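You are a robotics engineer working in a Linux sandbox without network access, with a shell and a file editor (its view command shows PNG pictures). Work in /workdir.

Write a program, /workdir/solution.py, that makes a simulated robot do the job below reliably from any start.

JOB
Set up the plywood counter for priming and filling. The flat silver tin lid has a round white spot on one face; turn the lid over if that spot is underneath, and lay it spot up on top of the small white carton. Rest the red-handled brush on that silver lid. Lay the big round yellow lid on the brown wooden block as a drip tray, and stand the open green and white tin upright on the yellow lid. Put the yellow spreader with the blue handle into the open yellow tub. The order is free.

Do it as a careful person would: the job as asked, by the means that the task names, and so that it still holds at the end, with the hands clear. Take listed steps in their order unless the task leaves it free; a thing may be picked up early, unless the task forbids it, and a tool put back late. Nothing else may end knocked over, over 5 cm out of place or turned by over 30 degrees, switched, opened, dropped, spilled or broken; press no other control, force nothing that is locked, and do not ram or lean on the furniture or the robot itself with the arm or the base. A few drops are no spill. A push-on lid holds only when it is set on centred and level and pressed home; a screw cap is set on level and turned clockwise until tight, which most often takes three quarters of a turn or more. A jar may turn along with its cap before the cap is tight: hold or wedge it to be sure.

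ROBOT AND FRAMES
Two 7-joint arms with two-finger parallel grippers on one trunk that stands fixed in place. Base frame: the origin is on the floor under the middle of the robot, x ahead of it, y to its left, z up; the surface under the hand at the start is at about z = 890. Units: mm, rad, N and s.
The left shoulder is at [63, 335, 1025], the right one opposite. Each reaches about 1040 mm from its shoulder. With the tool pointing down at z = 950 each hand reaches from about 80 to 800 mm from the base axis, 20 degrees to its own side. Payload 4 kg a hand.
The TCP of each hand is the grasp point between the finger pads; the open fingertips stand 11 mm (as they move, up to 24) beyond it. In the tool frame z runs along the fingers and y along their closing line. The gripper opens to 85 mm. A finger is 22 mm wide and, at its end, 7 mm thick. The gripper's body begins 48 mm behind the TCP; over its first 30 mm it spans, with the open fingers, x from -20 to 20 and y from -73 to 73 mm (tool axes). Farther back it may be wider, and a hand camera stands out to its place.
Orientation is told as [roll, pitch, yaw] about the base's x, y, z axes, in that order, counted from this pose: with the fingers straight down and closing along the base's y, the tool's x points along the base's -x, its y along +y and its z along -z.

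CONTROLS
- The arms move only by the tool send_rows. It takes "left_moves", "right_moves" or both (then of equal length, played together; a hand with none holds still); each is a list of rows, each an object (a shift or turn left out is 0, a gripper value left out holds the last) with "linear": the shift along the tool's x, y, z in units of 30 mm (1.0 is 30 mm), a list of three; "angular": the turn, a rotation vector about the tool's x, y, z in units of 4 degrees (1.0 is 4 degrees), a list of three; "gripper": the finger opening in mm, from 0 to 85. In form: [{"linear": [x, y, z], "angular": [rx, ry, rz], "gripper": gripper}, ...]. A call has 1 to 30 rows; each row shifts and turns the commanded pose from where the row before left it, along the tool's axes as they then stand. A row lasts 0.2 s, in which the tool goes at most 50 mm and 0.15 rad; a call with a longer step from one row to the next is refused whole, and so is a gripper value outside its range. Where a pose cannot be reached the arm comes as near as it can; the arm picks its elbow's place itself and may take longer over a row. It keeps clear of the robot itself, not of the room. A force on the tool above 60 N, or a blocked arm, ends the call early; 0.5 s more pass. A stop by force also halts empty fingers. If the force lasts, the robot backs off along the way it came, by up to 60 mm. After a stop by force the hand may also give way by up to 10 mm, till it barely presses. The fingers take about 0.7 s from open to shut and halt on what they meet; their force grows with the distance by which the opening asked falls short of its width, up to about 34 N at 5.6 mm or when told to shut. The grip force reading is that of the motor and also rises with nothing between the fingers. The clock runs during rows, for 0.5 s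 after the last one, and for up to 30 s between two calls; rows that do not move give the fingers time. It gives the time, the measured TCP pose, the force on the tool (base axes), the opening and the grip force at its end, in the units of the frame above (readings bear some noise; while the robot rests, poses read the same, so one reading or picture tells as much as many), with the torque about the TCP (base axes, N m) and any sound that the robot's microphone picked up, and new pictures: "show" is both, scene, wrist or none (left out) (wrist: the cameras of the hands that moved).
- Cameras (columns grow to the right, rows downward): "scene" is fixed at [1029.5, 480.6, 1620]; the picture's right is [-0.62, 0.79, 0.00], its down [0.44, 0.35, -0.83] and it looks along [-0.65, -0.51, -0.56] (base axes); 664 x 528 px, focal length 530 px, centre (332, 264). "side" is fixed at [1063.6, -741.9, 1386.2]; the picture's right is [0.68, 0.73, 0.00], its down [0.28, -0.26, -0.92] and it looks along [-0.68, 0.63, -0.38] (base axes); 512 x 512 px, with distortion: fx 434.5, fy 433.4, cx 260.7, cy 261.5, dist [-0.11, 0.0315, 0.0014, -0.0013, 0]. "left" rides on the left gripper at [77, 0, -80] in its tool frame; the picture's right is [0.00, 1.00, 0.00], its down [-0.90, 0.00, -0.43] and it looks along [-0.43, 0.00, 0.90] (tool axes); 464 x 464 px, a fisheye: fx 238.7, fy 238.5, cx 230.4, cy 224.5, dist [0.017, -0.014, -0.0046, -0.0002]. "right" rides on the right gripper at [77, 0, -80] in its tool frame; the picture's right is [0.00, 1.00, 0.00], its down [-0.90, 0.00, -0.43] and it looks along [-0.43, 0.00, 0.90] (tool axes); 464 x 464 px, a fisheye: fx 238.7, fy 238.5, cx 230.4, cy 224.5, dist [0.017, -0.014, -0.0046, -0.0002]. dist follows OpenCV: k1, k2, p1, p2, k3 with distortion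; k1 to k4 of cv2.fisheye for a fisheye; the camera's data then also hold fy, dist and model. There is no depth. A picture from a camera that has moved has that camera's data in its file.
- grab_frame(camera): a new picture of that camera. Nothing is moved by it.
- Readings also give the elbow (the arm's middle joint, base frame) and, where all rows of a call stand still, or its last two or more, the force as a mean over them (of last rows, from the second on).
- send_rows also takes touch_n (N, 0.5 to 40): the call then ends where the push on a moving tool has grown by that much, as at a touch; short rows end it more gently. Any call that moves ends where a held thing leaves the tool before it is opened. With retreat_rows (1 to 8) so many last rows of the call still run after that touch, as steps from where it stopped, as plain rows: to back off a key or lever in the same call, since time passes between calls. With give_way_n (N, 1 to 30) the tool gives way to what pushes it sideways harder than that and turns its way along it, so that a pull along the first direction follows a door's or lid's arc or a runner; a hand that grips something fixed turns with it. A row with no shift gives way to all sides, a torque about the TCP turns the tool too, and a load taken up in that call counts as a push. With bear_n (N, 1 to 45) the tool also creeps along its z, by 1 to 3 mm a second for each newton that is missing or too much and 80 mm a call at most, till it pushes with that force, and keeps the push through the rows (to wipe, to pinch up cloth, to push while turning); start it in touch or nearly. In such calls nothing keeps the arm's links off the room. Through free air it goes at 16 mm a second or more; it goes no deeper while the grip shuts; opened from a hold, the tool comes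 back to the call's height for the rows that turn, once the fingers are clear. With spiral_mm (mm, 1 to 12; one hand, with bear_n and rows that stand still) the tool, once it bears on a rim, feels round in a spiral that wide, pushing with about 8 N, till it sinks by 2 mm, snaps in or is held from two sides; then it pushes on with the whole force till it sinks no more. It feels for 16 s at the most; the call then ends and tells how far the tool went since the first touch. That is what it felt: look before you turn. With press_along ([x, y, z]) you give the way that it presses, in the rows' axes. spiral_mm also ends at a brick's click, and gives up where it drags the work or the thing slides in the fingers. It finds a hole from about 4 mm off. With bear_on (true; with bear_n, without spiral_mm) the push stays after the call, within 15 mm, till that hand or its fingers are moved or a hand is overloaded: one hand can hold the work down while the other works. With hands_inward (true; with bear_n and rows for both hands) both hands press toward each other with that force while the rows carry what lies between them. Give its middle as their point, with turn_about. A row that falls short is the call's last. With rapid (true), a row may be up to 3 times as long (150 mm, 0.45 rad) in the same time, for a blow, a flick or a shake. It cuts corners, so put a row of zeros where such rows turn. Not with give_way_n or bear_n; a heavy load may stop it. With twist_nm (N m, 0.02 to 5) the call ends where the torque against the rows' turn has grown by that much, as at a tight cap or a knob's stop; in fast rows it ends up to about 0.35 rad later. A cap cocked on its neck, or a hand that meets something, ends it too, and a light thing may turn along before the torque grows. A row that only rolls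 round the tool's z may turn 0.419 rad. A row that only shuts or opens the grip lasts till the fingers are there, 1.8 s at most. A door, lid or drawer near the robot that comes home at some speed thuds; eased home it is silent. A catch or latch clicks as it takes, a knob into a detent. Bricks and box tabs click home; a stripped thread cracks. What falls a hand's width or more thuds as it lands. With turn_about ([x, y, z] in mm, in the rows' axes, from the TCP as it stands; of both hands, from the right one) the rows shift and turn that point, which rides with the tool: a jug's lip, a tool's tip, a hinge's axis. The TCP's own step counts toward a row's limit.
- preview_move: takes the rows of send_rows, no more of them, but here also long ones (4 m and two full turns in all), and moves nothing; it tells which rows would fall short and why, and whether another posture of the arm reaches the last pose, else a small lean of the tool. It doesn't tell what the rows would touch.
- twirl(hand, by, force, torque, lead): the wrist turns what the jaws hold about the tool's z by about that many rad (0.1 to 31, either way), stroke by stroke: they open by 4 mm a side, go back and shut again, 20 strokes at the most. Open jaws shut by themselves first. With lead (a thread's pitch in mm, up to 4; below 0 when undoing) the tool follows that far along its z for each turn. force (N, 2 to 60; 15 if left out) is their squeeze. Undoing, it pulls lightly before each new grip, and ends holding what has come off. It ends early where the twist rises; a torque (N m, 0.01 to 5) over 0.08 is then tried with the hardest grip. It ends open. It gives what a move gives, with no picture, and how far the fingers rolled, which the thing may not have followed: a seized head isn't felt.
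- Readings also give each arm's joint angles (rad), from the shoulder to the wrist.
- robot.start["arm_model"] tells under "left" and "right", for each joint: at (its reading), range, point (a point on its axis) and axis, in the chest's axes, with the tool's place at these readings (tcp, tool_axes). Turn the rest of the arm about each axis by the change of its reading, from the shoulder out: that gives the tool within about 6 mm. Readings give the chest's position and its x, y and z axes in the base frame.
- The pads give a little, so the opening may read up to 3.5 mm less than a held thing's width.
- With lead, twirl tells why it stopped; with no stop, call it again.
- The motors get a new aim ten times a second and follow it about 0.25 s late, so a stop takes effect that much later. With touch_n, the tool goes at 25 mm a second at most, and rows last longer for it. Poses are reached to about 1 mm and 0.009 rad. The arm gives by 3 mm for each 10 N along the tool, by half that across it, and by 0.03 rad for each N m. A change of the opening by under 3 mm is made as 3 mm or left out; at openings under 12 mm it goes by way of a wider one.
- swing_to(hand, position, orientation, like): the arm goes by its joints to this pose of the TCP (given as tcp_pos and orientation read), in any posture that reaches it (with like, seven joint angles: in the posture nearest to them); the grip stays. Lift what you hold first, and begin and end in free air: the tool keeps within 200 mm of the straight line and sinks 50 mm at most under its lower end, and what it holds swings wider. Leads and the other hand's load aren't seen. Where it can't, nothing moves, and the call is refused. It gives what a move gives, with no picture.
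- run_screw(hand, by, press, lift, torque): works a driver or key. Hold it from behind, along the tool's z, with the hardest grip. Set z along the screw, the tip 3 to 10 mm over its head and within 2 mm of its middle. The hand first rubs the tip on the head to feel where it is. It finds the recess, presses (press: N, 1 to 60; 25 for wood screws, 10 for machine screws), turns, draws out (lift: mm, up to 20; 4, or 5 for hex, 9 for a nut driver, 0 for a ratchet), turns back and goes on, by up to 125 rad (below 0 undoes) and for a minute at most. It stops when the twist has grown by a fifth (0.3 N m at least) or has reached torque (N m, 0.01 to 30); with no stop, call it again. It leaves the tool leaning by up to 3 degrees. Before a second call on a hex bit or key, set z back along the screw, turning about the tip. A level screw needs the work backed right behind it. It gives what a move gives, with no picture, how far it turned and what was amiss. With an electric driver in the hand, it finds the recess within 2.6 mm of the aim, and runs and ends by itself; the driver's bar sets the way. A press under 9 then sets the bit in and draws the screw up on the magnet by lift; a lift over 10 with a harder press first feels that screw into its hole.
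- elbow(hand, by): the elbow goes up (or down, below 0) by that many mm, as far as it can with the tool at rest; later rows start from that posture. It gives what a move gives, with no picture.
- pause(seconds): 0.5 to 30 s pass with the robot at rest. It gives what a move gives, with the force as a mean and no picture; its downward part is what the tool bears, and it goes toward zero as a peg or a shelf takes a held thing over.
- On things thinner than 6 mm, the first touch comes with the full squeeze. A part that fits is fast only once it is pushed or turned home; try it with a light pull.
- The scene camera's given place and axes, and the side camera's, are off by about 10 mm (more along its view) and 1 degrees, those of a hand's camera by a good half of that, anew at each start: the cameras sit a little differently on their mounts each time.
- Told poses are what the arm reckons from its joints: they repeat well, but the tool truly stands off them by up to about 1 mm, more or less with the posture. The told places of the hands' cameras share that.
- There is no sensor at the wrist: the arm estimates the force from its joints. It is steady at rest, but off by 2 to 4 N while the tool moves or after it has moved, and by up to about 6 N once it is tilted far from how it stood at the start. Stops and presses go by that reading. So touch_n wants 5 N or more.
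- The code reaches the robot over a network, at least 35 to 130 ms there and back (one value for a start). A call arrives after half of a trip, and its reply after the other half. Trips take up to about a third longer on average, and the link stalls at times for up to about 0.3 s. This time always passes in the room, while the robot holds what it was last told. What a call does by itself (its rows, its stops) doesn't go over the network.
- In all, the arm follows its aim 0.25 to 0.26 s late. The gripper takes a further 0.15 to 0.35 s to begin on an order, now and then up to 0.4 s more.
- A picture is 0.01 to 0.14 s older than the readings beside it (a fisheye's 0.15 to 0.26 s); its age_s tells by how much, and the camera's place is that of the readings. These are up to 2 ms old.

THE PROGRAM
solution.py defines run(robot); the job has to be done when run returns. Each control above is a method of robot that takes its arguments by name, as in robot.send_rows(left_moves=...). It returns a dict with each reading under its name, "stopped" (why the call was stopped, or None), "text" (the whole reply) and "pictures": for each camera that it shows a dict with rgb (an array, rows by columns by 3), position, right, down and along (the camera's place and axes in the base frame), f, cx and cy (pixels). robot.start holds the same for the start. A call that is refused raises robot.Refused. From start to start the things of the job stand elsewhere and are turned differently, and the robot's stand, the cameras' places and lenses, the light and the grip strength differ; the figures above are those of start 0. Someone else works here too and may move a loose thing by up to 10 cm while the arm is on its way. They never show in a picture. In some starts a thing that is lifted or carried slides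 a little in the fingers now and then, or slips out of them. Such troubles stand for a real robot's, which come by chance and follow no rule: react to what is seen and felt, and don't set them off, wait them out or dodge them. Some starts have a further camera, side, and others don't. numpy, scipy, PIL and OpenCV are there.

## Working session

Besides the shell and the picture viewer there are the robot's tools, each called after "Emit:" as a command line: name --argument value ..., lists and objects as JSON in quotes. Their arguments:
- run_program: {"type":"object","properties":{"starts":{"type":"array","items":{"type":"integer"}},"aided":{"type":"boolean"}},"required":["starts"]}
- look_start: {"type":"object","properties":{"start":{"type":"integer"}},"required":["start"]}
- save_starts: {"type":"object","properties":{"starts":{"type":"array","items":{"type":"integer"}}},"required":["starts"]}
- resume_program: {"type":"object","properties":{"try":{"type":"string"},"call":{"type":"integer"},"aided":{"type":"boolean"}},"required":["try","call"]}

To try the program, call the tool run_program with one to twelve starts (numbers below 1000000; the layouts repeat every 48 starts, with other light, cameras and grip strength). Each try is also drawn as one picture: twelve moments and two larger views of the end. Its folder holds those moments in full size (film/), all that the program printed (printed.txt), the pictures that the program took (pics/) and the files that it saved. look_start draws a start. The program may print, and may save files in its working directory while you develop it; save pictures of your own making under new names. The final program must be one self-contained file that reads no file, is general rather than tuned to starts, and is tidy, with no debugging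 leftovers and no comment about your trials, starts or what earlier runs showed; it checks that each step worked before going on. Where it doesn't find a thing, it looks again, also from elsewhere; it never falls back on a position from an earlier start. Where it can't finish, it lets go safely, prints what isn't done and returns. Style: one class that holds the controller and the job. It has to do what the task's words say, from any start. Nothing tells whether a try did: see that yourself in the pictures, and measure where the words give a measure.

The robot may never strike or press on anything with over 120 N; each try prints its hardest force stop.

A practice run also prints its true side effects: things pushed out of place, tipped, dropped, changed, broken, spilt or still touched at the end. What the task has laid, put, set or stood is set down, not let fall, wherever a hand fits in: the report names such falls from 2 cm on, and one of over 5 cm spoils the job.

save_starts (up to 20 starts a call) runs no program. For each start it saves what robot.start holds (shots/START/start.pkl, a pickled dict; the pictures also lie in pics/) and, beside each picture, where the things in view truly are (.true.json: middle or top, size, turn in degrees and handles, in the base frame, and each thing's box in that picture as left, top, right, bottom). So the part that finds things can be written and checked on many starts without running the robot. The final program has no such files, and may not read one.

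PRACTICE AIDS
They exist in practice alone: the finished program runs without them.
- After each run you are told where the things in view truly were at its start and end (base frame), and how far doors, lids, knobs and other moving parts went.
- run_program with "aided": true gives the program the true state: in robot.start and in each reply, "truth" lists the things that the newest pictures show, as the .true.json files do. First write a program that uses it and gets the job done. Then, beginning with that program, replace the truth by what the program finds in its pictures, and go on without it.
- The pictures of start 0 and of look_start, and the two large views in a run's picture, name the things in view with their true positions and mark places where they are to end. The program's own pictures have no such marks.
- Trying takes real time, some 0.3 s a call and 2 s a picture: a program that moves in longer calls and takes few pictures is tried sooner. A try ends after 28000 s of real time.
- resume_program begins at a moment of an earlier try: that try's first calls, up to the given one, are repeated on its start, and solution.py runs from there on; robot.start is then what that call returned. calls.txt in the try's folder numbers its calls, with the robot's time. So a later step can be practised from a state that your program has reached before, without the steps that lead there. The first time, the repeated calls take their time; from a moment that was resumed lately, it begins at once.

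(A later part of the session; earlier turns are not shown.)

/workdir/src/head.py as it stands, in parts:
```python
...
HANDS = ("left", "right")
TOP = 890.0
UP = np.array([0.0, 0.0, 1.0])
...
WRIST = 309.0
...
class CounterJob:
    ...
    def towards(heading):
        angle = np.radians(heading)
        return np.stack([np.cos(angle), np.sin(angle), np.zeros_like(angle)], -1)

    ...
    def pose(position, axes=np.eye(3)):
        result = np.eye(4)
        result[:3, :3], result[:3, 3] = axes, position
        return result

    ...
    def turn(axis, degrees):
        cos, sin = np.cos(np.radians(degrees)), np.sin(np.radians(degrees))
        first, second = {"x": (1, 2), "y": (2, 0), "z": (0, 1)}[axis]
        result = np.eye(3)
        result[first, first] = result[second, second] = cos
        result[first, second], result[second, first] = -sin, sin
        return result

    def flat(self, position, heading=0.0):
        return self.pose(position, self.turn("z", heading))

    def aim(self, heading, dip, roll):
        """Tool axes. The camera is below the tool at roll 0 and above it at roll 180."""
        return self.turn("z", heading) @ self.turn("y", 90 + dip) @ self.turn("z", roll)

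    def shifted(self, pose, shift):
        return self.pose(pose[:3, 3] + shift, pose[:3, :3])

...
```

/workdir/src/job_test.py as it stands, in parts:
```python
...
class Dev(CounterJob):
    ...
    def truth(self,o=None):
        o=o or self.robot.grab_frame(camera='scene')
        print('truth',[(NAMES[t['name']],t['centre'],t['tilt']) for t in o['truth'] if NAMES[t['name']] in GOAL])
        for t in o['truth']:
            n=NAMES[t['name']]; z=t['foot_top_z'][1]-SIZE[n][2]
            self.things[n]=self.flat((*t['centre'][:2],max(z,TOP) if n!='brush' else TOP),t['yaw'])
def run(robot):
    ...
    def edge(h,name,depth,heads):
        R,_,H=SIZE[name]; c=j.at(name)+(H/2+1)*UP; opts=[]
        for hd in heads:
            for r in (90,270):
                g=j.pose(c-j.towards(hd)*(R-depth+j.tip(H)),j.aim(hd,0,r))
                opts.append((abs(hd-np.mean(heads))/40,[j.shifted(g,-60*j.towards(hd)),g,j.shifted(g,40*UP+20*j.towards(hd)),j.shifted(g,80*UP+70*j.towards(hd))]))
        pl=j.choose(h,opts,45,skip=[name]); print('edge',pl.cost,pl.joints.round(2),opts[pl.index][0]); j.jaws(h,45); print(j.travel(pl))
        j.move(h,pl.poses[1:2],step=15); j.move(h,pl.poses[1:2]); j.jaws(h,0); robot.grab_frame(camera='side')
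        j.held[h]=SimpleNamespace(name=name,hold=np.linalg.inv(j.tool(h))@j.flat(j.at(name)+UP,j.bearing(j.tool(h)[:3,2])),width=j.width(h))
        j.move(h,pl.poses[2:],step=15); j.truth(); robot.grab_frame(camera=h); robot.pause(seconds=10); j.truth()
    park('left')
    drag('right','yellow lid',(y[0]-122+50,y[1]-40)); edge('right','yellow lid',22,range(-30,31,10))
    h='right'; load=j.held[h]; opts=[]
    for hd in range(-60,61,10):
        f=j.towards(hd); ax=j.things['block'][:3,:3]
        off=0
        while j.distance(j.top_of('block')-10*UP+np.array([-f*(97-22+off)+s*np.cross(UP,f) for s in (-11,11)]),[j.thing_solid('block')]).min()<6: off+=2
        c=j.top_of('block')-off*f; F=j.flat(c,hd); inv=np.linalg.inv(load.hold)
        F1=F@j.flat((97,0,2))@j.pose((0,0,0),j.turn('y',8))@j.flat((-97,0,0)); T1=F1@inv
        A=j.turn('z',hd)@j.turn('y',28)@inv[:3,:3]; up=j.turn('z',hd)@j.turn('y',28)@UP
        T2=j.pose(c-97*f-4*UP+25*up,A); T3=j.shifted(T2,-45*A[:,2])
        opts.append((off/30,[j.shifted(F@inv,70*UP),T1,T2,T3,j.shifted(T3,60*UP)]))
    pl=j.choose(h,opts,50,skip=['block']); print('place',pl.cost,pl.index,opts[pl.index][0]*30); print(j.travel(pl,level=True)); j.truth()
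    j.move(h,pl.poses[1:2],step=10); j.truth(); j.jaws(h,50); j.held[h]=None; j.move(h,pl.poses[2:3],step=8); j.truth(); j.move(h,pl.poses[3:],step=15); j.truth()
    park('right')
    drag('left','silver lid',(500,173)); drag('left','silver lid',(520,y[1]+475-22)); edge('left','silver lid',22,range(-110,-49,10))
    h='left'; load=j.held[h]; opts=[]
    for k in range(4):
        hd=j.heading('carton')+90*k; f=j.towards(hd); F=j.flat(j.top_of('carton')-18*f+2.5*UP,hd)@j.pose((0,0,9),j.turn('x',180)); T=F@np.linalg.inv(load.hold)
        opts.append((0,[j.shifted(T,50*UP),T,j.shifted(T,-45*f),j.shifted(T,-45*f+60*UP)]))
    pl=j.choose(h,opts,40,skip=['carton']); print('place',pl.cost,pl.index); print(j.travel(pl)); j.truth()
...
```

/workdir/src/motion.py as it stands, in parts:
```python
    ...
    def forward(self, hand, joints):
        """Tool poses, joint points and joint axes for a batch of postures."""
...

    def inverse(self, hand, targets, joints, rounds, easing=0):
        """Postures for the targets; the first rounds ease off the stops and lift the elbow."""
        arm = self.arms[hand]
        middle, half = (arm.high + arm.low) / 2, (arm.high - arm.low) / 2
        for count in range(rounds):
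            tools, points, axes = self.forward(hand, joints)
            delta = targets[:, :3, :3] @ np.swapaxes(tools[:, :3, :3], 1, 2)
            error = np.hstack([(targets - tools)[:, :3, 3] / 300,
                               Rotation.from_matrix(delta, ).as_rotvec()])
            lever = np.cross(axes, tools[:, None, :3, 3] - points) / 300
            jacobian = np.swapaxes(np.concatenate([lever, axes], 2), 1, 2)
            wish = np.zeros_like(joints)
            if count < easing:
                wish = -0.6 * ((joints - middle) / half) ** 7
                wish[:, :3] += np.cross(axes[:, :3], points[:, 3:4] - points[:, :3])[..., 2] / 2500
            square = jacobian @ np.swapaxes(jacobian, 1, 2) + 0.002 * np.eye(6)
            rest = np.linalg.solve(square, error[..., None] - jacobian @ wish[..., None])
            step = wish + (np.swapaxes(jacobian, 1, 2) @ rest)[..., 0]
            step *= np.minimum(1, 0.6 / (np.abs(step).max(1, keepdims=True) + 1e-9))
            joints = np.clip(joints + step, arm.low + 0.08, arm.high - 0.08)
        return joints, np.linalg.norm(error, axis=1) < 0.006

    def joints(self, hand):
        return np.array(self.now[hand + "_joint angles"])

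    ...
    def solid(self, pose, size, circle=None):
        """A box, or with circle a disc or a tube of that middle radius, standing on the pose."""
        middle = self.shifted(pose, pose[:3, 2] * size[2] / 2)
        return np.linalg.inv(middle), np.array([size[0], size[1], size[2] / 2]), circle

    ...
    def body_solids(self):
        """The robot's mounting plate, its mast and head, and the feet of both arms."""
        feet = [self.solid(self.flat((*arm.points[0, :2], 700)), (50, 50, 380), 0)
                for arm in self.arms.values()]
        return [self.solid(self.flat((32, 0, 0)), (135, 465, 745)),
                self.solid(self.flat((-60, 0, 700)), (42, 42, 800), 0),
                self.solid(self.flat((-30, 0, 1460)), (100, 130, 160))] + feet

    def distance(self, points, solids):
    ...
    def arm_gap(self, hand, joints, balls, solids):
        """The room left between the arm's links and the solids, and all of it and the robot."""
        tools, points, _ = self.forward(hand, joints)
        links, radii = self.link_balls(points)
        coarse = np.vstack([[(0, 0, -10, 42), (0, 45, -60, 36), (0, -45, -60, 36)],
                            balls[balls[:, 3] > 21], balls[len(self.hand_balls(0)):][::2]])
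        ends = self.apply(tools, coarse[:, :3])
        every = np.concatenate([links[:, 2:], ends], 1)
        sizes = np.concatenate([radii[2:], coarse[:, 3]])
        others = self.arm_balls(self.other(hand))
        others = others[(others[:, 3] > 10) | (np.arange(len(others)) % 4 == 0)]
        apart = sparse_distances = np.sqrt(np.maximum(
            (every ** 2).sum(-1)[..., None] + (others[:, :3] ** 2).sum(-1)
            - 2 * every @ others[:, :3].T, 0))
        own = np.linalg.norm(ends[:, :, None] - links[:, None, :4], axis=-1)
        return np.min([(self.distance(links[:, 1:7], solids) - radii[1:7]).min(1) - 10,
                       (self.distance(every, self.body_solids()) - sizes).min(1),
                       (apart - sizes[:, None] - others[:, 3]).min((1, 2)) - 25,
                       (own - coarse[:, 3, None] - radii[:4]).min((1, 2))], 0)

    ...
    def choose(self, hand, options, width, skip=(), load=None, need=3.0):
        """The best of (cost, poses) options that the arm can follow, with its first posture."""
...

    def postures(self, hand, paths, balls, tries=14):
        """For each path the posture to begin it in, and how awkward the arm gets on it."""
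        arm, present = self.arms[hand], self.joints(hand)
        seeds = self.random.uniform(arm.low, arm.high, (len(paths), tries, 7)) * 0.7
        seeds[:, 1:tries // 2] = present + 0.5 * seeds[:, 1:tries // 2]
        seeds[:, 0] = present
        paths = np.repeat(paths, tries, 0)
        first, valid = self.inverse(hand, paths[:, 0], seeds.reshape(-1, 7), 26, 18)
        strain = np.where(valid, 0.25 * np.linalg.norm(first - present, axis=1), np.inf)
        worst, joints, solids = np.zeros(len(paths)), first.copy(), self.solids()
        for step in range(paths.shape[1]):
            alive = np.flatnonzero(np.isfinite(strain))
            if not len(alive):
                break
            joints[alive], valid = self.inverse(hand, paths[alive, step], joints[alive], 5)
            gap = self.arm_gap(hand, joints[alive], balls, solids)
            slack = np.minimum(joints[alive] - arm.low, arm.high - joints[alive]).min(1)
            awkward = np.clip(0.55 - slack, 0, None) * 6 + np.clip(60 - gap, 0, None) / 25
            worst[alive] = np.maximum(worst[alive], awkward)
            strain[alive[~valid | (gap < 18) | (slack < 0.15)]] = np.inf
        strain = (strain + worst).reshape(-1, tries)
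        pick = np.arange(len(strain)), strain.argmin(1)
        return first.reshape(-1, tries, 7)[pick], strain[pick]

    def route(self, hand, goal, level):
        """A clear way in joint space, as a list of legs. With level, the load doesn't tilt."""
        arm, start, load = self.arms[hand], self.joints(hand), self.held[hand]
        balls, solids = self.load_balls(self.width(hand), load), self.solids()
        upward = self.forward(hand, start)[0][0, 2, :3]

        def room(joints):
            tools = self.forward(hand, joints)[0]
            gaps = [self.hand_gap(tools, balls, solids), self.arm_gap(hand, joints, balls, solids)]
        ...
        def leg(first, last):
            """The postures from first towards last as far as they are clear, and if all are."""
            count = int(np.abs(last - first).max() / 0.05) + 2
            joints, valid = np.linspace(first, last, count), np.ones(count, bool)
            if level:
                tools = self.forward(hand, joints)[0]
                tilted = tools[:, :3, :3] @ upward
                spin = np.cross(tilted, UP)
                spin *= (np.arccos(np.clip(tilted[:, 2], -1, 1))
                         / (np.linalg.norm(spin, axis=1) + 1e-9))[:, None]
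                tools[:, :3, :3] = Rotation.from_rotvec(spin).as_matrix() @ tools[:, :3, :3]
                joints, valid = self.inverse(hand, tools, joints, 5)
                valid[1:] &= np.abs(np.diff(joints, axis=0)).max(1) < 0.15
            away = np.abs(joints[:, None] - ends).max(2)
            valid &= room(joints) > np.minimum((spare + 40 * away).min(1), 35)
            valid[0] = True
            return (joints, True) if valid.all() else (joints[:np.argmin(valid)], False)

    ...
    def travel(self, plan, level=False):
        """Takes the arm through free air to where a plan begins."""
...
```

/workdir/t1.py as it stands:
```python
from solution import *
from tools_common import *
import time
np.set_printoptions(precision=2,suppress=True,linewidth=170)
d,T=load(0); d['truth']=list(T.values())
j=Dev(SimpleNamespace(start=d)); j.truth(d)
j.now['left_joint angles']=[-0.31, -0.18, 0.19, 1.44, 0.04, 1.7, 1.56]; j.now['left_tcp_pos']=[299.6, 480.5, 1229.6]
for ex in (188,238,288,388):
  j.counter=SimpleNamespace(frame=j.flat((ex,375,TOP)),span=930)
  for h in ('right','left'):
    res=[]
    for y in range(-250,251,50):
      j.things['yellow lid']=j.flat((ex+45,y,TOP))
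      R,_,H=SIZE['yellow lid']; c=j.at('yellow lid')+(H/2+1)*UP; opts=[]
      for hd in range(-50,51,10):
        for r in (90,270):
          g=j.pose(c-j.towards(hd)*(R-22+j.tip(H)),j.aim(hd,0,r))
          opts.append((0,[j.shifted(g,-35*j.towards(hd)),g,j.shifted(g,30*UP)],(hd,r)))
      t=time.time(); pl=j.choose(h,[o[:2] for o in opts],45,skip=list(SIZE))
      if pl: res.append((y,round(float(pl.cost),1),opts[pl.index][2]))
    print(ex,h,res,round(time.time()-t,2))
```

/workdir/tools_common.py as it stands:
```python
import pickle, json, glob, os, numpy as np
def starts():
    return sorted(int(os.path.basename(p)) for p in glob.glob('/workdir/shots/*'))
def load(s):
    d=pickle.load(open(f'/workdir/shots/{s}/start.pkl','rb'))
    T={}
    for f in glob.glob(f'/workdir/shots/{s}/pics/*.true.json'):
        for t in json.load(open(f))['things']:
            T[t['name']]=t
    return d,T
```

```bash
cd /workdir; python3 - <<'E'
import re
s=open('src/motion.py').read()
a=s.index('    def inverse('); b=s.index('    def joints(self')
s=s[:a]+'''    def inverse(self, hand, targets, joints, rounds=5):
        """The postures near the given ones that reach the targets, and which of them do."""
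        arm = self.arms[hand]
        for _ in range(rounds):
            tools, points, axes = self.forward(hand, joints)
            delta = targets[:, :3, :3] @ np.swapaxes(tools[:, :3, :3], 1, 2)
            error = np.hstack([(targets - tools)[:, :3, 3] / 300,
                               Rotation.from_matrix(delta).as_rotvec()])
            lever = np.cross(axes, tools[:, None, :3, 3] - points) / 300
            columns = np.concatenate([lever, axes], 2)
            square = np.swapaxes(columns, 1, 2) @ columns + 0.002 * np.eye(6)
            step = (columns @ np.linalg.solve(square, error[..., None]))[..., 0]
            step *= np.minimum(1, 0.6 / (np.abs(step).max(1, keepdims=True) + 1e-9))
            joints = np.clip(joints + step, arm.low + 0.08, arm.high - 0.08)
        return joints, np.linalg.norm(error, axis=1) < 0.006

    def all_postures(self, hand, targets):
        """Rough postures for each target: the elbow all round, shoulder and wrist both ways."""
        tool, points, axes = (part[0] for part in self.forward(hand, np.zeros(7)))
        straight = np.column_stack([np.cross(axes[3], UP), axes[3], UP])
        signs = np.sign([axis @ straight[:, 2 - n % 2] for n, axis in enumerate(axes)])
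        upper, fore = np.linalg.norm(points[[3, 5]] - points[[1, 3]], axis=1)
        line = targets[:, :3, 3] - WRIST * targets[:, :3, 2] - points[1]
        length = np.linalg.norm(line, axis=1)[:, None, None]
        line = line[:, None] / length
        level = np.cross(UP, line) / np.linalg.norm(line[..., :2], axis=-1, keepdims=True)
        swivel = self.towards(np.arange(-135, 136, 9.0))
        hinge = swivel[:, :1] * level + swivel[:, 1:2] * np.cross(line, level)
        lift = np.arccos(np.clip((upper ** 2 + length ** 2 - fore ** 2) / (2 * upper * length), -1, 1))
        limb = np.cos(lift) * line + np.sin(lift) * np.cross(line, hinge)
        lower = (length * line - upper * limb) / fore
        frames = [np.stack([np.cross(hinge, z), hinge, z], -1) for z in (limb, lower)]
        bend = np.arccos(np.clip((limb * lower).sum(-1, keepdims=True), -1, 1))
        hand_frame = targets[:, None, :3, :3] @ tool[:3, :3].T @ straight

        def both_ways(axes):
            angles = np.stack([np.arctan2(axes[..., 1, 2], axes[..., 0, 2]),
                               np.arccos(np.clip(axes[..., 2, 2], -1, 1)),
                               np.arctan2(axes[..., 2, 1], -axes[..., 2, 0])], -1)
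            return angles, angles * (1, -1, 1) - np.sign(angles) * (np.pi, 0, np.pi)

        return signs * np.concatenate(
            [np.concatenate([shoulder, bend, wrist], -1)
             for shoulder in both_ways(straight.T @ frames[0])
             for wrist in both_ways(np.swapaxes(frames[1], -1, -2) @ hand_frame)], 1)

'''+s[b:]
a=s.index('    def postures('); b=s.index('    def route(')
s=s[:a]+'''    def strain(self, hand, joints, balls, solids):
        """How awkward each posture is; endless where it is at a stop or touches something."""
        arm = self.arms[hand]
        slack = np.minimum(joints - arm.low, arm.high - joints).min(1)
        result, free = np.full(len(joints), np.inf), slack > 0.13
        if free.any():
            gap = self.arm_gap(hand, joints[free], balls, solids)
            result[free] = np.where(gap > 15, np.clip(60 - gap, 0, None) / 25, np.inf)
        return result + 6 * np.clip(0.5 - slack, 0, None)

    def postures(self, hand, paths, balls, tries=8):
        """For each path the posture to begin it in, and how awkward the arm gets on it."""
        present, solids = self.joints(hand), self.solids()
        rough = [self.all_postures(hand, paths[:, step]) for step in {0, paths.shape[1] // 2}]
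        rating = np.max([self.strain(hand, joints.reshape(-1, 7), balls, solids)
                         for joints in rough], 0).reshape(len(paths), -1)
        rating = np.minimum(rating, 50) + 0.3 * np.linalg.norm(rough[0] - present, axis=2)
        rating += 0.5 * self.random.random(rating.shape)
        seeds = np.take_along_axis(rough[0], np.argsort(rating)[:, :tries, None], 1)
        seeds[:, -1] = present
        paths = np.repeat(paths, tries, 0)
        first, valid = self.inverse(hand, paths[:, 0], seeds.reshape(-1, 7), 10)
        worst, joints = np.where(valid, 0, np.inf), first.copy()
        for step in range(paths.shape[1]):
            alive = np.flatnonzero(np.isfinite(worst))
            if len(alive):
                joints[alive], valid = self.inverse(hand, paths[alive, step], joints[alive])
                strain = self.strain(hand, joints[alive], balls, solids)
                worst[alive] = np.maximum(worst[alive], np.where(valid, strain, np.inf))
        worst = (worst + 0.3 * np.linalg.norm(first - present, axis=1)).reshape(-1, tries)
        pick = np.arange(len(worst)), worst.argmin(1)
        return first.reshape(-1, tries, 7)[pick], worst[pick]

'''+s[b:]
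s=s.replace("apart = sparse_distances = np.sqrt","apart = np.sqrt").replace("self.inverse(hand, tools, joints, 5)","self.inverse(hand, tools, joints)")
open('src/motion.py','w').write(s)
E
cat src/head.py src/motion.py src/job_test.py > solution.py; cat > t2.py <<'E'
from solution import *
from tools_common import *
np.set_printoptions(precision=2,suppress=True,linewidth=170)
d,T=load(0); j=Dev(SimpleNamespace(start=d))
for h in HANDS:
    t,p,a=j.forward(h,np.zeros(7)); print(a[0],p[0].round())
    T0=j.tool(h); Q=j.all_postures(h,T0[None])[0]; E=j.forward(h,Q)[0]
    print(np.abs(E[:,:3,3]-T0[:3,3]).max(),np.abs(E[:,:3,:3]-T0[:3,:3]).max(),np.abs(Q-j.joints(h)).max(1).min())
E
python3 t2.py; python3 t1.py
```

```text
[[ 0.  0. -1.]
 [ 0.  1.  0.]
 [ 0.  0.  1.]
 [ 0.  1.  0.]
 [-0. -0.  1.]
 [ 0.  1.  0.]
 [-0.  0.  1.]] [[  60.  330.  896.]
 [  60.  335. 1025.]
 [  60.  342. 1235.]
 [  60.  335. 1445.]
 [  60.  329. 1654.]
 [  60.  329. 1760.]
 [  60.  329. 1927.]]
502.35761996256997 1.977469810353317 0.126
[[ 0.  0.  1.]
 [ 0.  1.  0.]
 [-0.  0. -1.]
 [ 0.  1.  0.]
 [ 0. -0. -1.]
 [ 0.  1. -0.]
 [ 0.  0. -1.]] [[  60. -330.  896.]
 [  60. -335. 1025.]
 [  60. -342. 1235.]
 [  60. -335. 1445.]
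 [  60. -329. 1654.]
 [  60. -329. 1760.]
 [  60. -329. 1927.]]
516.605407658622 1.9959190200228858 0.07520023703895429
truth [('silver lid', [360.0, 173.0, 894.0], 180), ('yellow lid', [310.0, -100.0, 906.0], 0), ('tin', [628.0, 254.0, 925.0], 0), ('spreader', [673.0, -356.0, 898.0], 0), ('brush', [282.0, -430.0, 896.0], 1)]
188 right [(-250, 3.3, (-20, 90)), (-200, 3.3, (-10, 90)), (-150, 3.7, (0, 270)), (-100, 3.4, (10, 270)), (-50, 3.7, (-30, 90)), (0, 2.8, (-30, 90)), (50, 1.7, (-20, 90)), (100, 1.8, (-10, 90)), (150, 1.4, (-10, 270)), (200, 1.5, (0, 270)), (250, 1.9, (20, 270))] 0.04
188 left [(-250, 1.9, (-20, 90)), (-200, 1.7, (0, 90)), (-150, 1.5, (10, 90)), (-100, 1.5, (10, 270)), (-50, 1.5, (20, 270)), (0, 2.5, (30, 270)), (50, 3.7, (30, 270)), (100, 3.6, (-10, 90)), (150, 3.7, (0, 270)), (200, 3.1, (10, 270)), (250, 3.0, (20, 270))] 0.04
238 right [(-250, 4.8, (-20, 90)), (-200, 3.9, (-10, 90)), (-50, 3.2, (-30, 90)), (0, 2.6, (-20, 90)), (50, 1.6, (-20, 270)), (100, 1.7, (-10, 270)), (150, 1.7, (0, 270)), (200, 1.5, (0, 270)), (250, 2.0, (10, 270))] 0.04
238 left [(-250, 2.1, (-10, 90)), (-200, 1.7, (0, 90)), (-150, 1.8, (0, 90)), (-100, 1.8, (10, 90)), (-50, 1.4, (20, 270)), (0, 2.3, (20, 270)), (50, 3.0, (30, 270)), (200, 3.6, (10, 270)), (250, 4.6, (20, 270))] 0.03
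288 right [(-150, 5.8, (-40, 270)), (0, 3.3, (-30, 90)), (50, 2.4, (-20, 270)), (100, 2.3, (-10, 270)), (150, 2.4, (0, 270)), (200, 2.0, (0, 270)), (250, 2.1, (10, 270))] 0.05
288 left [(-250, 2.1, (-10, 90)), (-200, 2.0, (0, 90)), (-150, 2.4, (0, 90)), (-100, 2.1, (10, 270)), (-50, 2.3, (20, 270)), (0, 3.0, (30, 270)), (150, 5.9, (40, 90))] 0.02
388 right [(-250, 2.9, (-40, 270)), (-200, 2.9, (-40, 270)), (-150, 3.4, (-30, 270)), (-100, 2.8, (-30, 270)), (-50, 3.3, (-20, 270)), (0, 3.4, (-20, 270)), (50, 3.7, (-10, 270)), (100, 3.8, (-10, 270)), (150, 3.0, (0, 270)), (200, 3.3, (10, 270)), (250, 2.6, (10, 270))] 0.05
388 left [(-250, 2.8, (-10, 90)), (-200, 3.4, (-10, 90)), (-150, 3.1, (0, 90)), (-100, 3.9, (10, 90)), (-50, 3.9, (10, 90)), (0, 3.5, (20, 90)), (50, 3.4, (20, 90)), (100, 2.9, (30, 90)), (150, 3.5, (30, 90)), (200, 3.0, (40, 90)), (250, 3.0, (40, 90))] 0.03
```

```bash
cd /workdir; cat >> t2.py <<'E'
    print(np.abs(E[:,:3,3]-T0[:3,3]).max(1).reshape(4,-1).round()[:,::3]); print(Q[15],Q[15+31],Q[15+62],j.joints(h))
E
python3 t2.py | tail -8
```

```text
 [  60. -329. 1760.]
 [  60. -329. 1927.]]
516.605407658622 1.9959190200228858 0.07520023703895429
[[ 21.  22.  20.  16.  18.   6.  16.  17.  14.  15.  18.]
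 [ 21.  22.  20.  16.  17.   6.  15.  16.  13.  15.  18.]
 [  9.  12.  15.  17.  18. 516.  23.  18.  13.   8.   5.]
 [  8.  12.  15.  17.  18. 517.  23.  18.  13.   8.   5.]]
[ 0.55  0.08 -0.    1.08 -0.    1.98  2.6 ] [ 0.55  0.08 -0.    1.08  3.14 -1.98 -0.55] [-2.59 -0.08 -0.    1.08 -0.    1.98  2.6 ] [ 0.47  0.08 -0.07  1.08  0.01  1.98  2.61]
```

```bash
cd /workdir; python3 - <<'E'
s=open('src/motion.py').read()
s=s.replace("angles * (1, -1, 1) - np.sign(angles) * (np.pi, 0, np.pi)","angles * (1, -1, 1) - np.copysign((np.pi, 0, np.pi), angles)")
s=s.replace("for step in {0, paths.shape[1] // 2}]","for step in (0, paths.shape[1] // 2)]")
s=s.replace("""                self.solid(self.flat((-60, 0, 700)), (42, 42, 800), 0),
""","""                self.solid(self.flat((-60, 0, 700)), (42, 42, 800), 0),
                self.solid(self.flat((-560, 0, 0)), (500, 5, 2000)),
""")
s=s.replace('''"""The robot's mounting plate, its mast and head, and the feet of both arms."""''','''"""The robot's plate, mast, head and arm feet, and a fence that no arm crosses behind."""''')
open('src/motion.py','w').write(s)
s=open('src/job_test.py').read()
s=s.replace("[j.shifted(g,-60*j.towards(hd)),g,j.shifted(g,40*UP+20*j.towards(hd)),j.shifted(g,80*UP+70*j.towards(hd))]","[j.shifted(g,-40*j.towards(hd)),g,j.shifted(g,25*UP)]")
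s=s.replace("print(j.travel(pl,level=True))","print(j.travel(pl))").replace("(y[0]-122+50,y[1]-40)","(y[0]-122+50,y[1]-10)")
open('src/job_test.py','w').write(s)
E
cat src/head.py src/motion.py src/job_test.py > solution.py; python3 t1.py
```

```text
truth [('silver lid', [360.0, 173.0, 894.0], 180), ('yellow lid', [310.0, -100.0, 906.0], 0), ('tin', [628.0, 254.0, 925.0], 0), ('spreader', [673.0, -356.0, 898.0], 0), ('brush', [282.0, -430.0, 896.0], 1)]
188 right [(-250, 3.3, (-20, 90)), (-200, 3.3, (-10, 90)), (-150, 3.6, (0, 270)), (-100, 3.4, (10, 270)), (-50, 4.0, (10, 270)), (0, 4.4, (20, 270))] 0.03
188 left [(0, 4.4, (-20, 90)), (50, 4.0, (-10, 90)), (100, 3.4, (-10, 90)), (150, 3.6, (0, 270)), (200, 3.1, (10, 270)), (250, 3.0, (20, 270))] 0.04
238 right [(-250, 4.8, (-20, 90)), (-200, 3.8, (-10, 90)), (-50, 4.3, (10, 270))] 0.04
238 left [(50, 4.3, (-10, 90)), (200, 3.6, (10, 270)), (250, 4.5, (20, 270))] 0.03
288 right [(-150, 5.8, (-40, 270))] 0.04
288 left [(150, 5.9, (40, 90))] 0.02
388 right [(-250, 2.9, (-40, 270)), (-200, 2.9, (-40, 270)), (-150, 3.4, (-30, 270)), (-100, 2.8, (-30, 270)), (-50, 3.3, (-20, 270)), (0, 3.4, (-20, 270)), (50, 3.7, (-10, 270)), (100, 3.8, (-10, 270)), (150, 3.0, (0, 270)), (200, 3.3, (10, 270)), (250, 2.6, (10, 270))] 0.06
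388 left [(-250, 2.8, (-10, 90)), (-200, 3.4, (-10, 90)), (-150, 3.1, (0, 90)), (-100, 3.9, (10, 90)), (-50, 3.9, (10, 90)), (0, 3.5, (20, 90)), (50, 3.4, (20, 90)), (100, 2.9, (30, 90)), (150, 3.5, (30, 90)), (200, 3.0, (40, 90)), (250, 3.0, (40, 90))] 0.03
```

Emit:
run_program --starts '[0]' --aided true

```text
start 0: the program crashed; ended at 41 s after 25 calls; force stops 0; side effects: yellow tub/cap is still touched; picture: runs/007_start0/film.png
truly, at the start (base frame, mm): primer tin lid middle [360.0, 173.0, 894.0], turned -12.0 degrees; downlight box middle [390.0, 318.0, 945.0], turned -12.0 degrees; filler tub lid middle [310.0, -100.0, 906.0], turned -90.0 degrees; oak worktop offcut middle [579.0, -48.0, 903.0], turned 100.0 degrees; primer tin middle [628.0, 254.0, 925.0], turned -137.0 degrees; plastic spreader middle [673.0, -356.0, 898.0], turned 177.0 degrees; yellow filler tub middle [457.0, -387.0, 979.0], turned -75.0 degrees; paint brush middle [282.0, -430.0, 896.0], turned 101.0 degrees
truly, at the end (base frame, mm): primer tin lid middle [360.0, 173.0, 894.0], turned -12.0 degrees; downlight box middle [390.0, 318.0, 945.0], turned -12.0 degrees; filler tub lid middle [242.0, -108.0, 924.0], turned -90.0 degrees; oak worktop offcut middle [579.0, -48.0, 903.0], turned 100.0 degrees; primer tin middle [628.0, 254.0, 925.0], turned -137.0 degrees; plastic spreader middle [673.0, -356.0, 898.0], turned 177.0 degrees; yellow filler tub middle [457.0, -387.0, 979.0], turned -75.0 degrees; paint brush middle [282.0, -430.0, 896.0], turned 101.0 degrees; peninsula top drawer middle [416.0, -75.0, 788.0], slid to 0.0 (shut 0.0, open 410.0)
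truly, parts that move: peninsula top drawer slides from 0 (shut) to 410 (open) mm: 0 at the start, 0 to 0 on the way, 0 at the end
77, 2.0, 0.02, 1.12, 2.24]  
18.9 right swing_to [45.8, -149.7, 982.9] F [-1.2, 1.0, 0.2] w 44.9 q [0.33, -0.24, -1.03, 2.17, -0.19, 1.24, 2.41] dq 0.01 
20.0 right swing_to [12.3, -172.4, 971.2] F [-0.7, 0.6, 0.3] w 44.9 q [0.46, -0.29, -1.03, 2.23, -0.24, 1.24, 2.39] dq 0.06 
21.0 right swing_to [-11.3, -176.8, 963.6] F [-1.1, 0.2, 0.1] w 44.9 q [0.38, -0.41, -1.13, 2.24, -0.32, 1.25, 2.49] dq 0.04 
23.4 right swing_to [48.6, -132.4, 937.9] F [-1.5, 0.4, 0.5] w 44.9 q [0.14, -1.01, -1.78, 2.16, -0.02, 1.13, 2.47] dq 0.05 
24.9 right swing_to [73.2, -118.0, 917.2] F [-1.0, 1.3, -0.3] w 44.9 q [0.06, -1.29, -1.96, 2.13, 0.03, 1.09, 2.55] dq 0.01 
26.1 right swing_to [104.8, -108.2, 901.0] F [0.3, 1.1, 0.6] w 44.9 q [-0.04, -1.46, -2.12, 2.11, 0.13, 1.06, 2.53] dq 0.02 
True
27.2 right send_rows [143.6, -107.6, 901.7] F [-0.1, 1.2, 0.5] w 44.9 q [-0.09, -1.49, -2.11, 2.2, 0.15, 0.9, 2.51]  
28.0 right send_rows [145.2, -108.3, 901.9] F [-0.5, 1.1, 0.6] w 44.9 q [-0.1, -1.49, -2.11, 2.2, 0.15, 0.9, 2.51]  
29.4 right send_rows [145.1, -108.2, 902.1] F [-0.1, 1.2, 1.8] w 20.4 q [-0.1, -1.49, -2.11, 2.2, 0.15, 0.9, 2.51]  
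30.4 right send_rows [144.4, -107.6, 926.3] F [0.0, 1.4, 0.2] w 20.0 q [-0.09, -1.44, -2.05, 2.23, 0.18, 0.9, 2.56]  
truth [('silver lid', [360.0, 173.0, 894.0], 180), ('yellow lid', [242.0, -108.0, 925.0], 5), ('tin', [628.0, 254.0, 925.0], 0), ('spreader', [673.0, -356.0, 898.0], 0), ('brush', [282.0, -430.0, 896.0], 1)]
Traceback (most recent call last):
  File "solution.py", line 616, in run
    drag('right','yellow lid',(y[0]-122+50,y[1]-10)); edge('right','yellow lid',22,range(-30,31,10))
                                                      ~~~~^^^^^^^^^^^^^^^^^^^^^^^^^^^^^^^^^^^^^^^^^^
  File "solution.py", line 614, in edge
    j.move(h,pl.poses[2:],step=15); j.truth(); robot.grab_frame(camera=h); robot.pause(seconds=10); j.truth()
                                                                                                    ~~~~~~~^^
  File "solution.py", line 586, in truth
    print('truth',[(NAMES[t['name']],t['centre'],t['tilt']) for t in o['truth'] if NAMES[t['name']] in GOAL])
                                                                                   ~~~~~^^^^^^^^^^^
KeyError: 'peninsula top drawer'
```

```bash
cd /workdir; sed -i "s/if NAMES\[t\['name'\]\] in GOAL/if NAMES.get(t['name']) in GOAL/; s/            n=NAMES\[t\['name'\]\]; z=/            if t['name'] not in NAMES: continue\n            n=NAMES[t['name']]; z=/" src/job_test.py; cat src/head.py src/motion.py src/job_test.py > solution.py; cat > t1.py <<'E'
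from solution import *
from tools_common import *
d,T=load(0); d['truth']=list(T.values())
j=Dev(SimpleNamespace(start=d)); j.truth(d)
j.now['left_joint angles']=[-0.31, -0.18, 0.19, 1.44, 0.04, 1.7, 1.56]; j.now['left_tcp_pos']=[299.6, 480.5, 1229.6]
j.things={}
h='right'
for ex in (188,238,288,338,388):
  j.counter=SimpleNamespace(frame=j.flat((ex,375,TOP)),span=930)
  for dip in (0,10,20,30,45):
    res=[]
    for y in range(-250,251,50):
      c=np.array((ex+30,y,TOP)); opts=[]
      for hd in range(-60,61,5):
        for r in (90,270):
          f=j.towards(hd); A=j.aim(hd,dip,r); up=j.turn('z',hd)@j.turn('y',dip)@UP
          g=j.pose(c-97*f+25*up-5*UP,A)
          g2=j.pose(c+97*f-194*A[:,2]+25*up,A)
          opts.append((0,[j.shifted(g,-30*A[:,2]),g,j.shifted(g2,10*UP)],(hd,r)))
      pl=j.choose(h,[o[:2] for o in opts],50)
      res.append(f"{y}:{pl.cost:.1f}@{opts[pl.index][2][0]}" if pl else '-')
    print(ex,dip,' '.join(res))
E
python3 t1.py
```

```text
truth [('silver lid', [360.0, 173.0, 894.0], 180), ('yellow lid', [310.0, -100.0, 906.0], 0), ('tin', [628.0, 254.0, 925.0], 0), ('spreader', [673.0, -356.0, 898.0], 0), ('brush', [282.0, -430.0, 896.0], 1)]
188 0 -250:3.3@-20 -200:2.7@-15 -150:2.6@-5 -100:2.8@5 -50:3.0@20 0:4.0@25 - - - - -
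188 10 -250:3.6@-20 -200:3.2@-15 -150:3.0@-5 -100:3.3@5 -50:3.8@15 - - - - - -
188 20 -250:3.8@-20 -200:3.7@-10 -150:3.3@-5 -100:3.6@5 - - - - - - -
188 30 - -200:4.2@-15 -150:3.8@-5 - - - - - - - -
188 45 -250:4.4@-60 -200:3.6@-55 -150:3.5@-50 -100:3.5@-50 -50:3.9@-45 0:4.0@-35 50:3.8@-25 100:3.7@-15 150:3.6@-5 200:3.4@5 250:3.8@20
238 0 -250:3.8@-15 -200:3.5@-10 -150:3.6@-5 -100:3.5@5 -50:4.2@10 0:4.4@20 - - - - -
238 10 -250:4.6@-55 -200:4.9@-50 -150:4.2@-5 - -50:4.6@10 - - - - - -
238 20 -250:4.3@-55 -200:4.1@-55 -150:4.1@-50 -100:4.2@-40 - - - - - - 250:4.4@10
238 30 -250:4.1@-55 -200:4.0@-55 -150:3.8@-45 -100:3.6@-45 -50:3.5@-40 0:4.4@-25 50:4.2@-20 100:4.2@-15 150:4.0@-5 200:3.8@5 250:3.4@15
238 45 -250:2.9@-55 -200:2.3@-50 -150:2.5@-50 -100:2.6@-40 -50:2.8@-35 0:2.9@-25 50:2.6@-20 100:2.4@-10 150:2.1@0 200:2.5@10 250:3.4@25
288 0 -250:4.0@-55 -200:4.2@-50 -150:4.7@-5 - - - - - - - -
288 10 -250:3.3@-55 -200:3.4@-50 -150:3.7@-40 - - - - - - - 250:4.2@10
288 20 -250:3.3@-50 -200:2.9@-45 -150:2.7@-45 -100:2.7@-40 -50:3.4@-35 0:3.9@-25 50:4.2@-15 100:4.1@-10 150:3.9@-5 200:3.6@5 250:3.1@10
288 30 -250:2.6@-50 -200:2.7@-45 -150:2.6@-45 -100:2.5@-40 -50:2.7@-35 0:2.7@-25 50:2.9@-20 100:3.0@-10 150:2.9@0 200:2.4@5 250:1.9@15
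288 45 -250:2.4@-50 -200:1.5@-50 -150:1.6@-45 -100:1.7@-35 -50:1.7@-30 0:1.8@-20 50:1.5@-15 100:1.2@-10 150:1.5@0 200:2.1@10 250:2.2@45
338 0 -250:3.0@-50 -200:2.8@-45 -150:3.1@-40 -100:3.9@-35 - - - - - - 250:4.0@10
338 10 -250:2.3@-50 -200:2.1@-45 -150:2.3@-40 -100:2.6@-35 -50:2.9@-30 0:3.4@-25 50:3.8@-20 100:4.0@-10 150:3.8@0 200:3.3@5 250:2.9@10
338 20 -250:2.0@-45 -200:2.1@-45 -150:1.9@-40 -100:1.7@-40 -50:2.1@-30 0:2.7@-25 50:2.7@-15 100:2.8@-10 150:2.6@0 200:2.3@5 250:1.7@15
338 30 -250:2.0@-45 -200:1.4@-40 -150:1.6@-40 -100:1.8@-35 -50:1.9@-30 0:1.8@-25 50:1.7@-15 100:1.6@-10 150:1.5@0 200:1.4@10 250:1.3@20
338 45 -250:2.1@-50 -200:1.2@-50 -150:1.1@-40 -100:1.0@-30 -50:1.1@-30 0:1.2@-15 50:0.9@-10 100:1.1@-5 150:1.2@5 200:1.3@15 250:1.5@25
388 0 -250:1.6@-40 -200:1.9@-40 -150:2.2@-35 -100:2.6@-35 -50:3.0@-30 0:3.5@-25 50:3.9@-20 100:3.6@-5 150:3.3@0 200:3.0@5 250:2.7@15
388 10 -250:1.7@-45 -200:1.3@-40 -150:1.4@-35 -100:1.8@-30 -50:2.2@-30 0:2.4@-20 50:2.3@-15 100:2.4@-10 150:2.3@0 200:1.9@5 250:1.5@15
388 20 -250:1.7@-45 -200:1.3@-40 -150:1.1@-40 -100:1.2@-35 -50:1.2@-30 0:1.4@-20 50:1.6@-15 100:1.6@-5 150:1.1@0 200:1.1@10 250:1.2@20
388 30 -250:1.7@-45 -200:1.1@-40 -150:0.8@-35 -100:0.9@-30 -50:1.0@-25 0:0.9@-20 50:0.6@-10 100:0.6@-5 150:0.8@5 200:0.7@10 250:1.0@20
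388 45 -250:1.7@-50 -200:1.1@-50 -150:1.1@-45 -100:1.0@-30 -50:0.9@-25 0:1.0@-10 50:1.2@-10 100:1.2@0 150:1.2@5 200:1.2@10 250:1.4@20
```

Emit:
run_program --starts '[0]' --aided true

```text
start 0: the program ran to its end; ended at 146 s after 97 calls; force stops 0; side effects: none; picture: runs/008_start0/film.png
truly, at the start (base frame, mm): primer tin lid middle [360.0, 173.0, 894.0], turned -12.0 degrees; downlight box middle [390.0, 318.0, 945.0], turned -12.0 degrees; filler tub lid middle [310.0, -100.0, 906.0], turned -90.0 degrees; oak worktop offcut middle [579.0, -48.0, 903.0], turned 100.0 degrees; primer tin middle [628.0, 254.0, 925.0], turned -137.0 degrees; plastic spreader middle [673.0, -356.0, 898.0], turned 177.0 degrees; yellow filler tub middle [457.0, -387.0, 979.0], turned -75.0 degrees; paint brush middle [282.0, -430.0, 896.0], turned 101.0 degrees
truly, at the end (base frame, mm): primer tin lid middle [305.0, 321.0, 1004.0], turned -166.0 degrees; downlight box middle [297.0, 304.0, 945.0], turned -11.0 degrees; filler tub lid middle [546.0, -38.0, 928.0], turned -109.0 degrees; oak worktop offcut middle [579.0, -48.0, 903.0], turned 100.0 degrees; primer tin middle [628.0, 254.0, 925.0], turned -137.0 degrees; plastic spreader middle [673.0, -356.0, 898.0], turned 177.0 degrees; yellow filler tub middle [457.0, -387.0, 979.0], turned -75.0 degrees; paint brush middle [282.0, -430.0, 896.0], turned 101.0 degrees
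truly, parts that move: peninsula top drawer slides from 0 (shut) to 410 (open) mm: 0 at the start, 0 to 0 on the way, 0 at the end; peninsula middle drawer slides from 0 (shut) to 410 (open) mm: 0 at the start, 0 to 0 on the way, 0 at the end
 -3.4] w 9.2 q [-1.16, 1.4, -0.77, 1.4, -0.52, 1.44, 0.74]  
111.7 left send_rows [510.3, 405.5, 920.7] F [2.8, 1.7, -5.8] w 9.2 q [-1.17, 1.36, -0.78, 1.41, -0.55, 1.45, 0.71]  
truth [('silver lid', [520.0, 349.0, 921.0], 180), ('yellow lid', [546.0, -38.0, 928.0], 4), ('tin', [628.0, 254.0, 925.0], 0), ('spreader', [673.0, -356.0, 898.0], 0), ('brush', [282.0, -430.0, 896.0], 1)]
truth [('silver lid', [520.0, 349.0, 921.0], 180), ('yellow lid', [546.0, -38.0, 928.0], 4), ('tin', [628.0, 254.0, 925.0], 0), ('spreader', [673.0, -356.0, 898.0], 0), ('brush', [282.0, -430.0, 896.0], 1)]
place 2.2242445000616278 3
123.9 left swing_to [493.4, 388.1, 945.3] F [2.3, 3.2, -5.3] w 9.2 q [-1.19, 1.39, -0.88, 1.44, -0.5, 1.48, 0.92] dq 0.02 
126.6 left swing_to [420.1, 357.6, 1027.6] F [2.8, 2.9, -6.1] w 9.2 q [-1.29, 1.53, -1.26, 1.57, -0.3, 1.51, 1.6] dq 0.01 
127.9 left swing_to [396.1, 356.7, 1046.9] F [2.8, 3.3, -5.3] w 9.2 q [-1.32, 1.57, -1.38, 1.6, -0.24, 1.52, 1.8] dq 0.02 
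129.1 left swing_to [378.7, 357.8, 1058.7] F [2.6, 4.1, -4.1] w 9.2 q [-1.34, 1.6, -1.46, 1.63, -0.19, 1.53, 1.95] dq 0.01 
131.1 left swing_to [355.6, 360.5, 1070.2] F [2.4, 5.3, -7.1] w 9.2 q [-1.35, 1.46, -1.34, 1.66, -0.29, 1.6, 2.38] dq 0.25 
133.8 left swing_to [311.8, 378.0, 1057.1] F [2.1, 3.9, -4.6] w 9.2 q [-1.52, 1.59, -1.66, 1.75, 0.01, 1.54, 3.06] dq 0.33 
True
truth [('silver lid', [305.0, 322.0, 1057.0], 0), ('yellow lid', [546.0, -38.0, 928.0], 4), ('tin', [628.0, 254.0, 925.0], 0), ('spreader', [673.0, -356.0, 898.0], 0), ('brush', [282.0, -430.0, 896.0], 1)]
135.6 left send_rows [310.9, 377.1, 1007.4] F [2.3, 4.1, -3.6] w 9.2 q [-1.52, 1.78, -1.72, 1.76, 0.18, 1.55, 2.96]  
137.0 left send_rows [310.8, 377.2, 1007.4] F [2.0, 3.6, -3.5] w 39.6 q [-1.52, 1.78, -1.72, 1.76, 0.18, 1.55, 2.96]  
139.3 left send_rows [320.6, 422.9, 1067.2] F [1.5, 3.7, -5.7] w 39.6 q [-1.47, 1.75, -1.92, 1.6, 0.14, 1.69, 2.8]  
truth [('silver lid', [305.0, 321.0, 1004.0], 0), ('yellow lid', [546.0, -38.0, 928.0], 4), ('tin', [628.0, 254.0, 925.0], 0), ('spreader', [673.0, -356.0, 898.0], 0), ('brush', [282.0, -430.0, 896.0], 1)]
140.9 left send_rows [320.5, 423.0, 1067.0] F [1.5, 3.8, -5.5] w 85.2 q [-1.47, 1.75, -1.92, 1.6, 0.14, 1.69, 2.8]  
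145.1 left swing_to [303.9, 365.1, 1118.4] F [-2.1, 1.2, 0.4] w 85.2 q [-1.93, 0.43, -1.91, 1.74, 0.05, 1.54, 1.63] dq 0.01 
146.2 left swing_to [304.9, 363.9, 1114.8] F [-1.3, 1.8, -0.7] w 85.2 q [-1.91, 0.42, -1.92, 1.74, 0.08, 1.54, 1.53] dq 0.04
```

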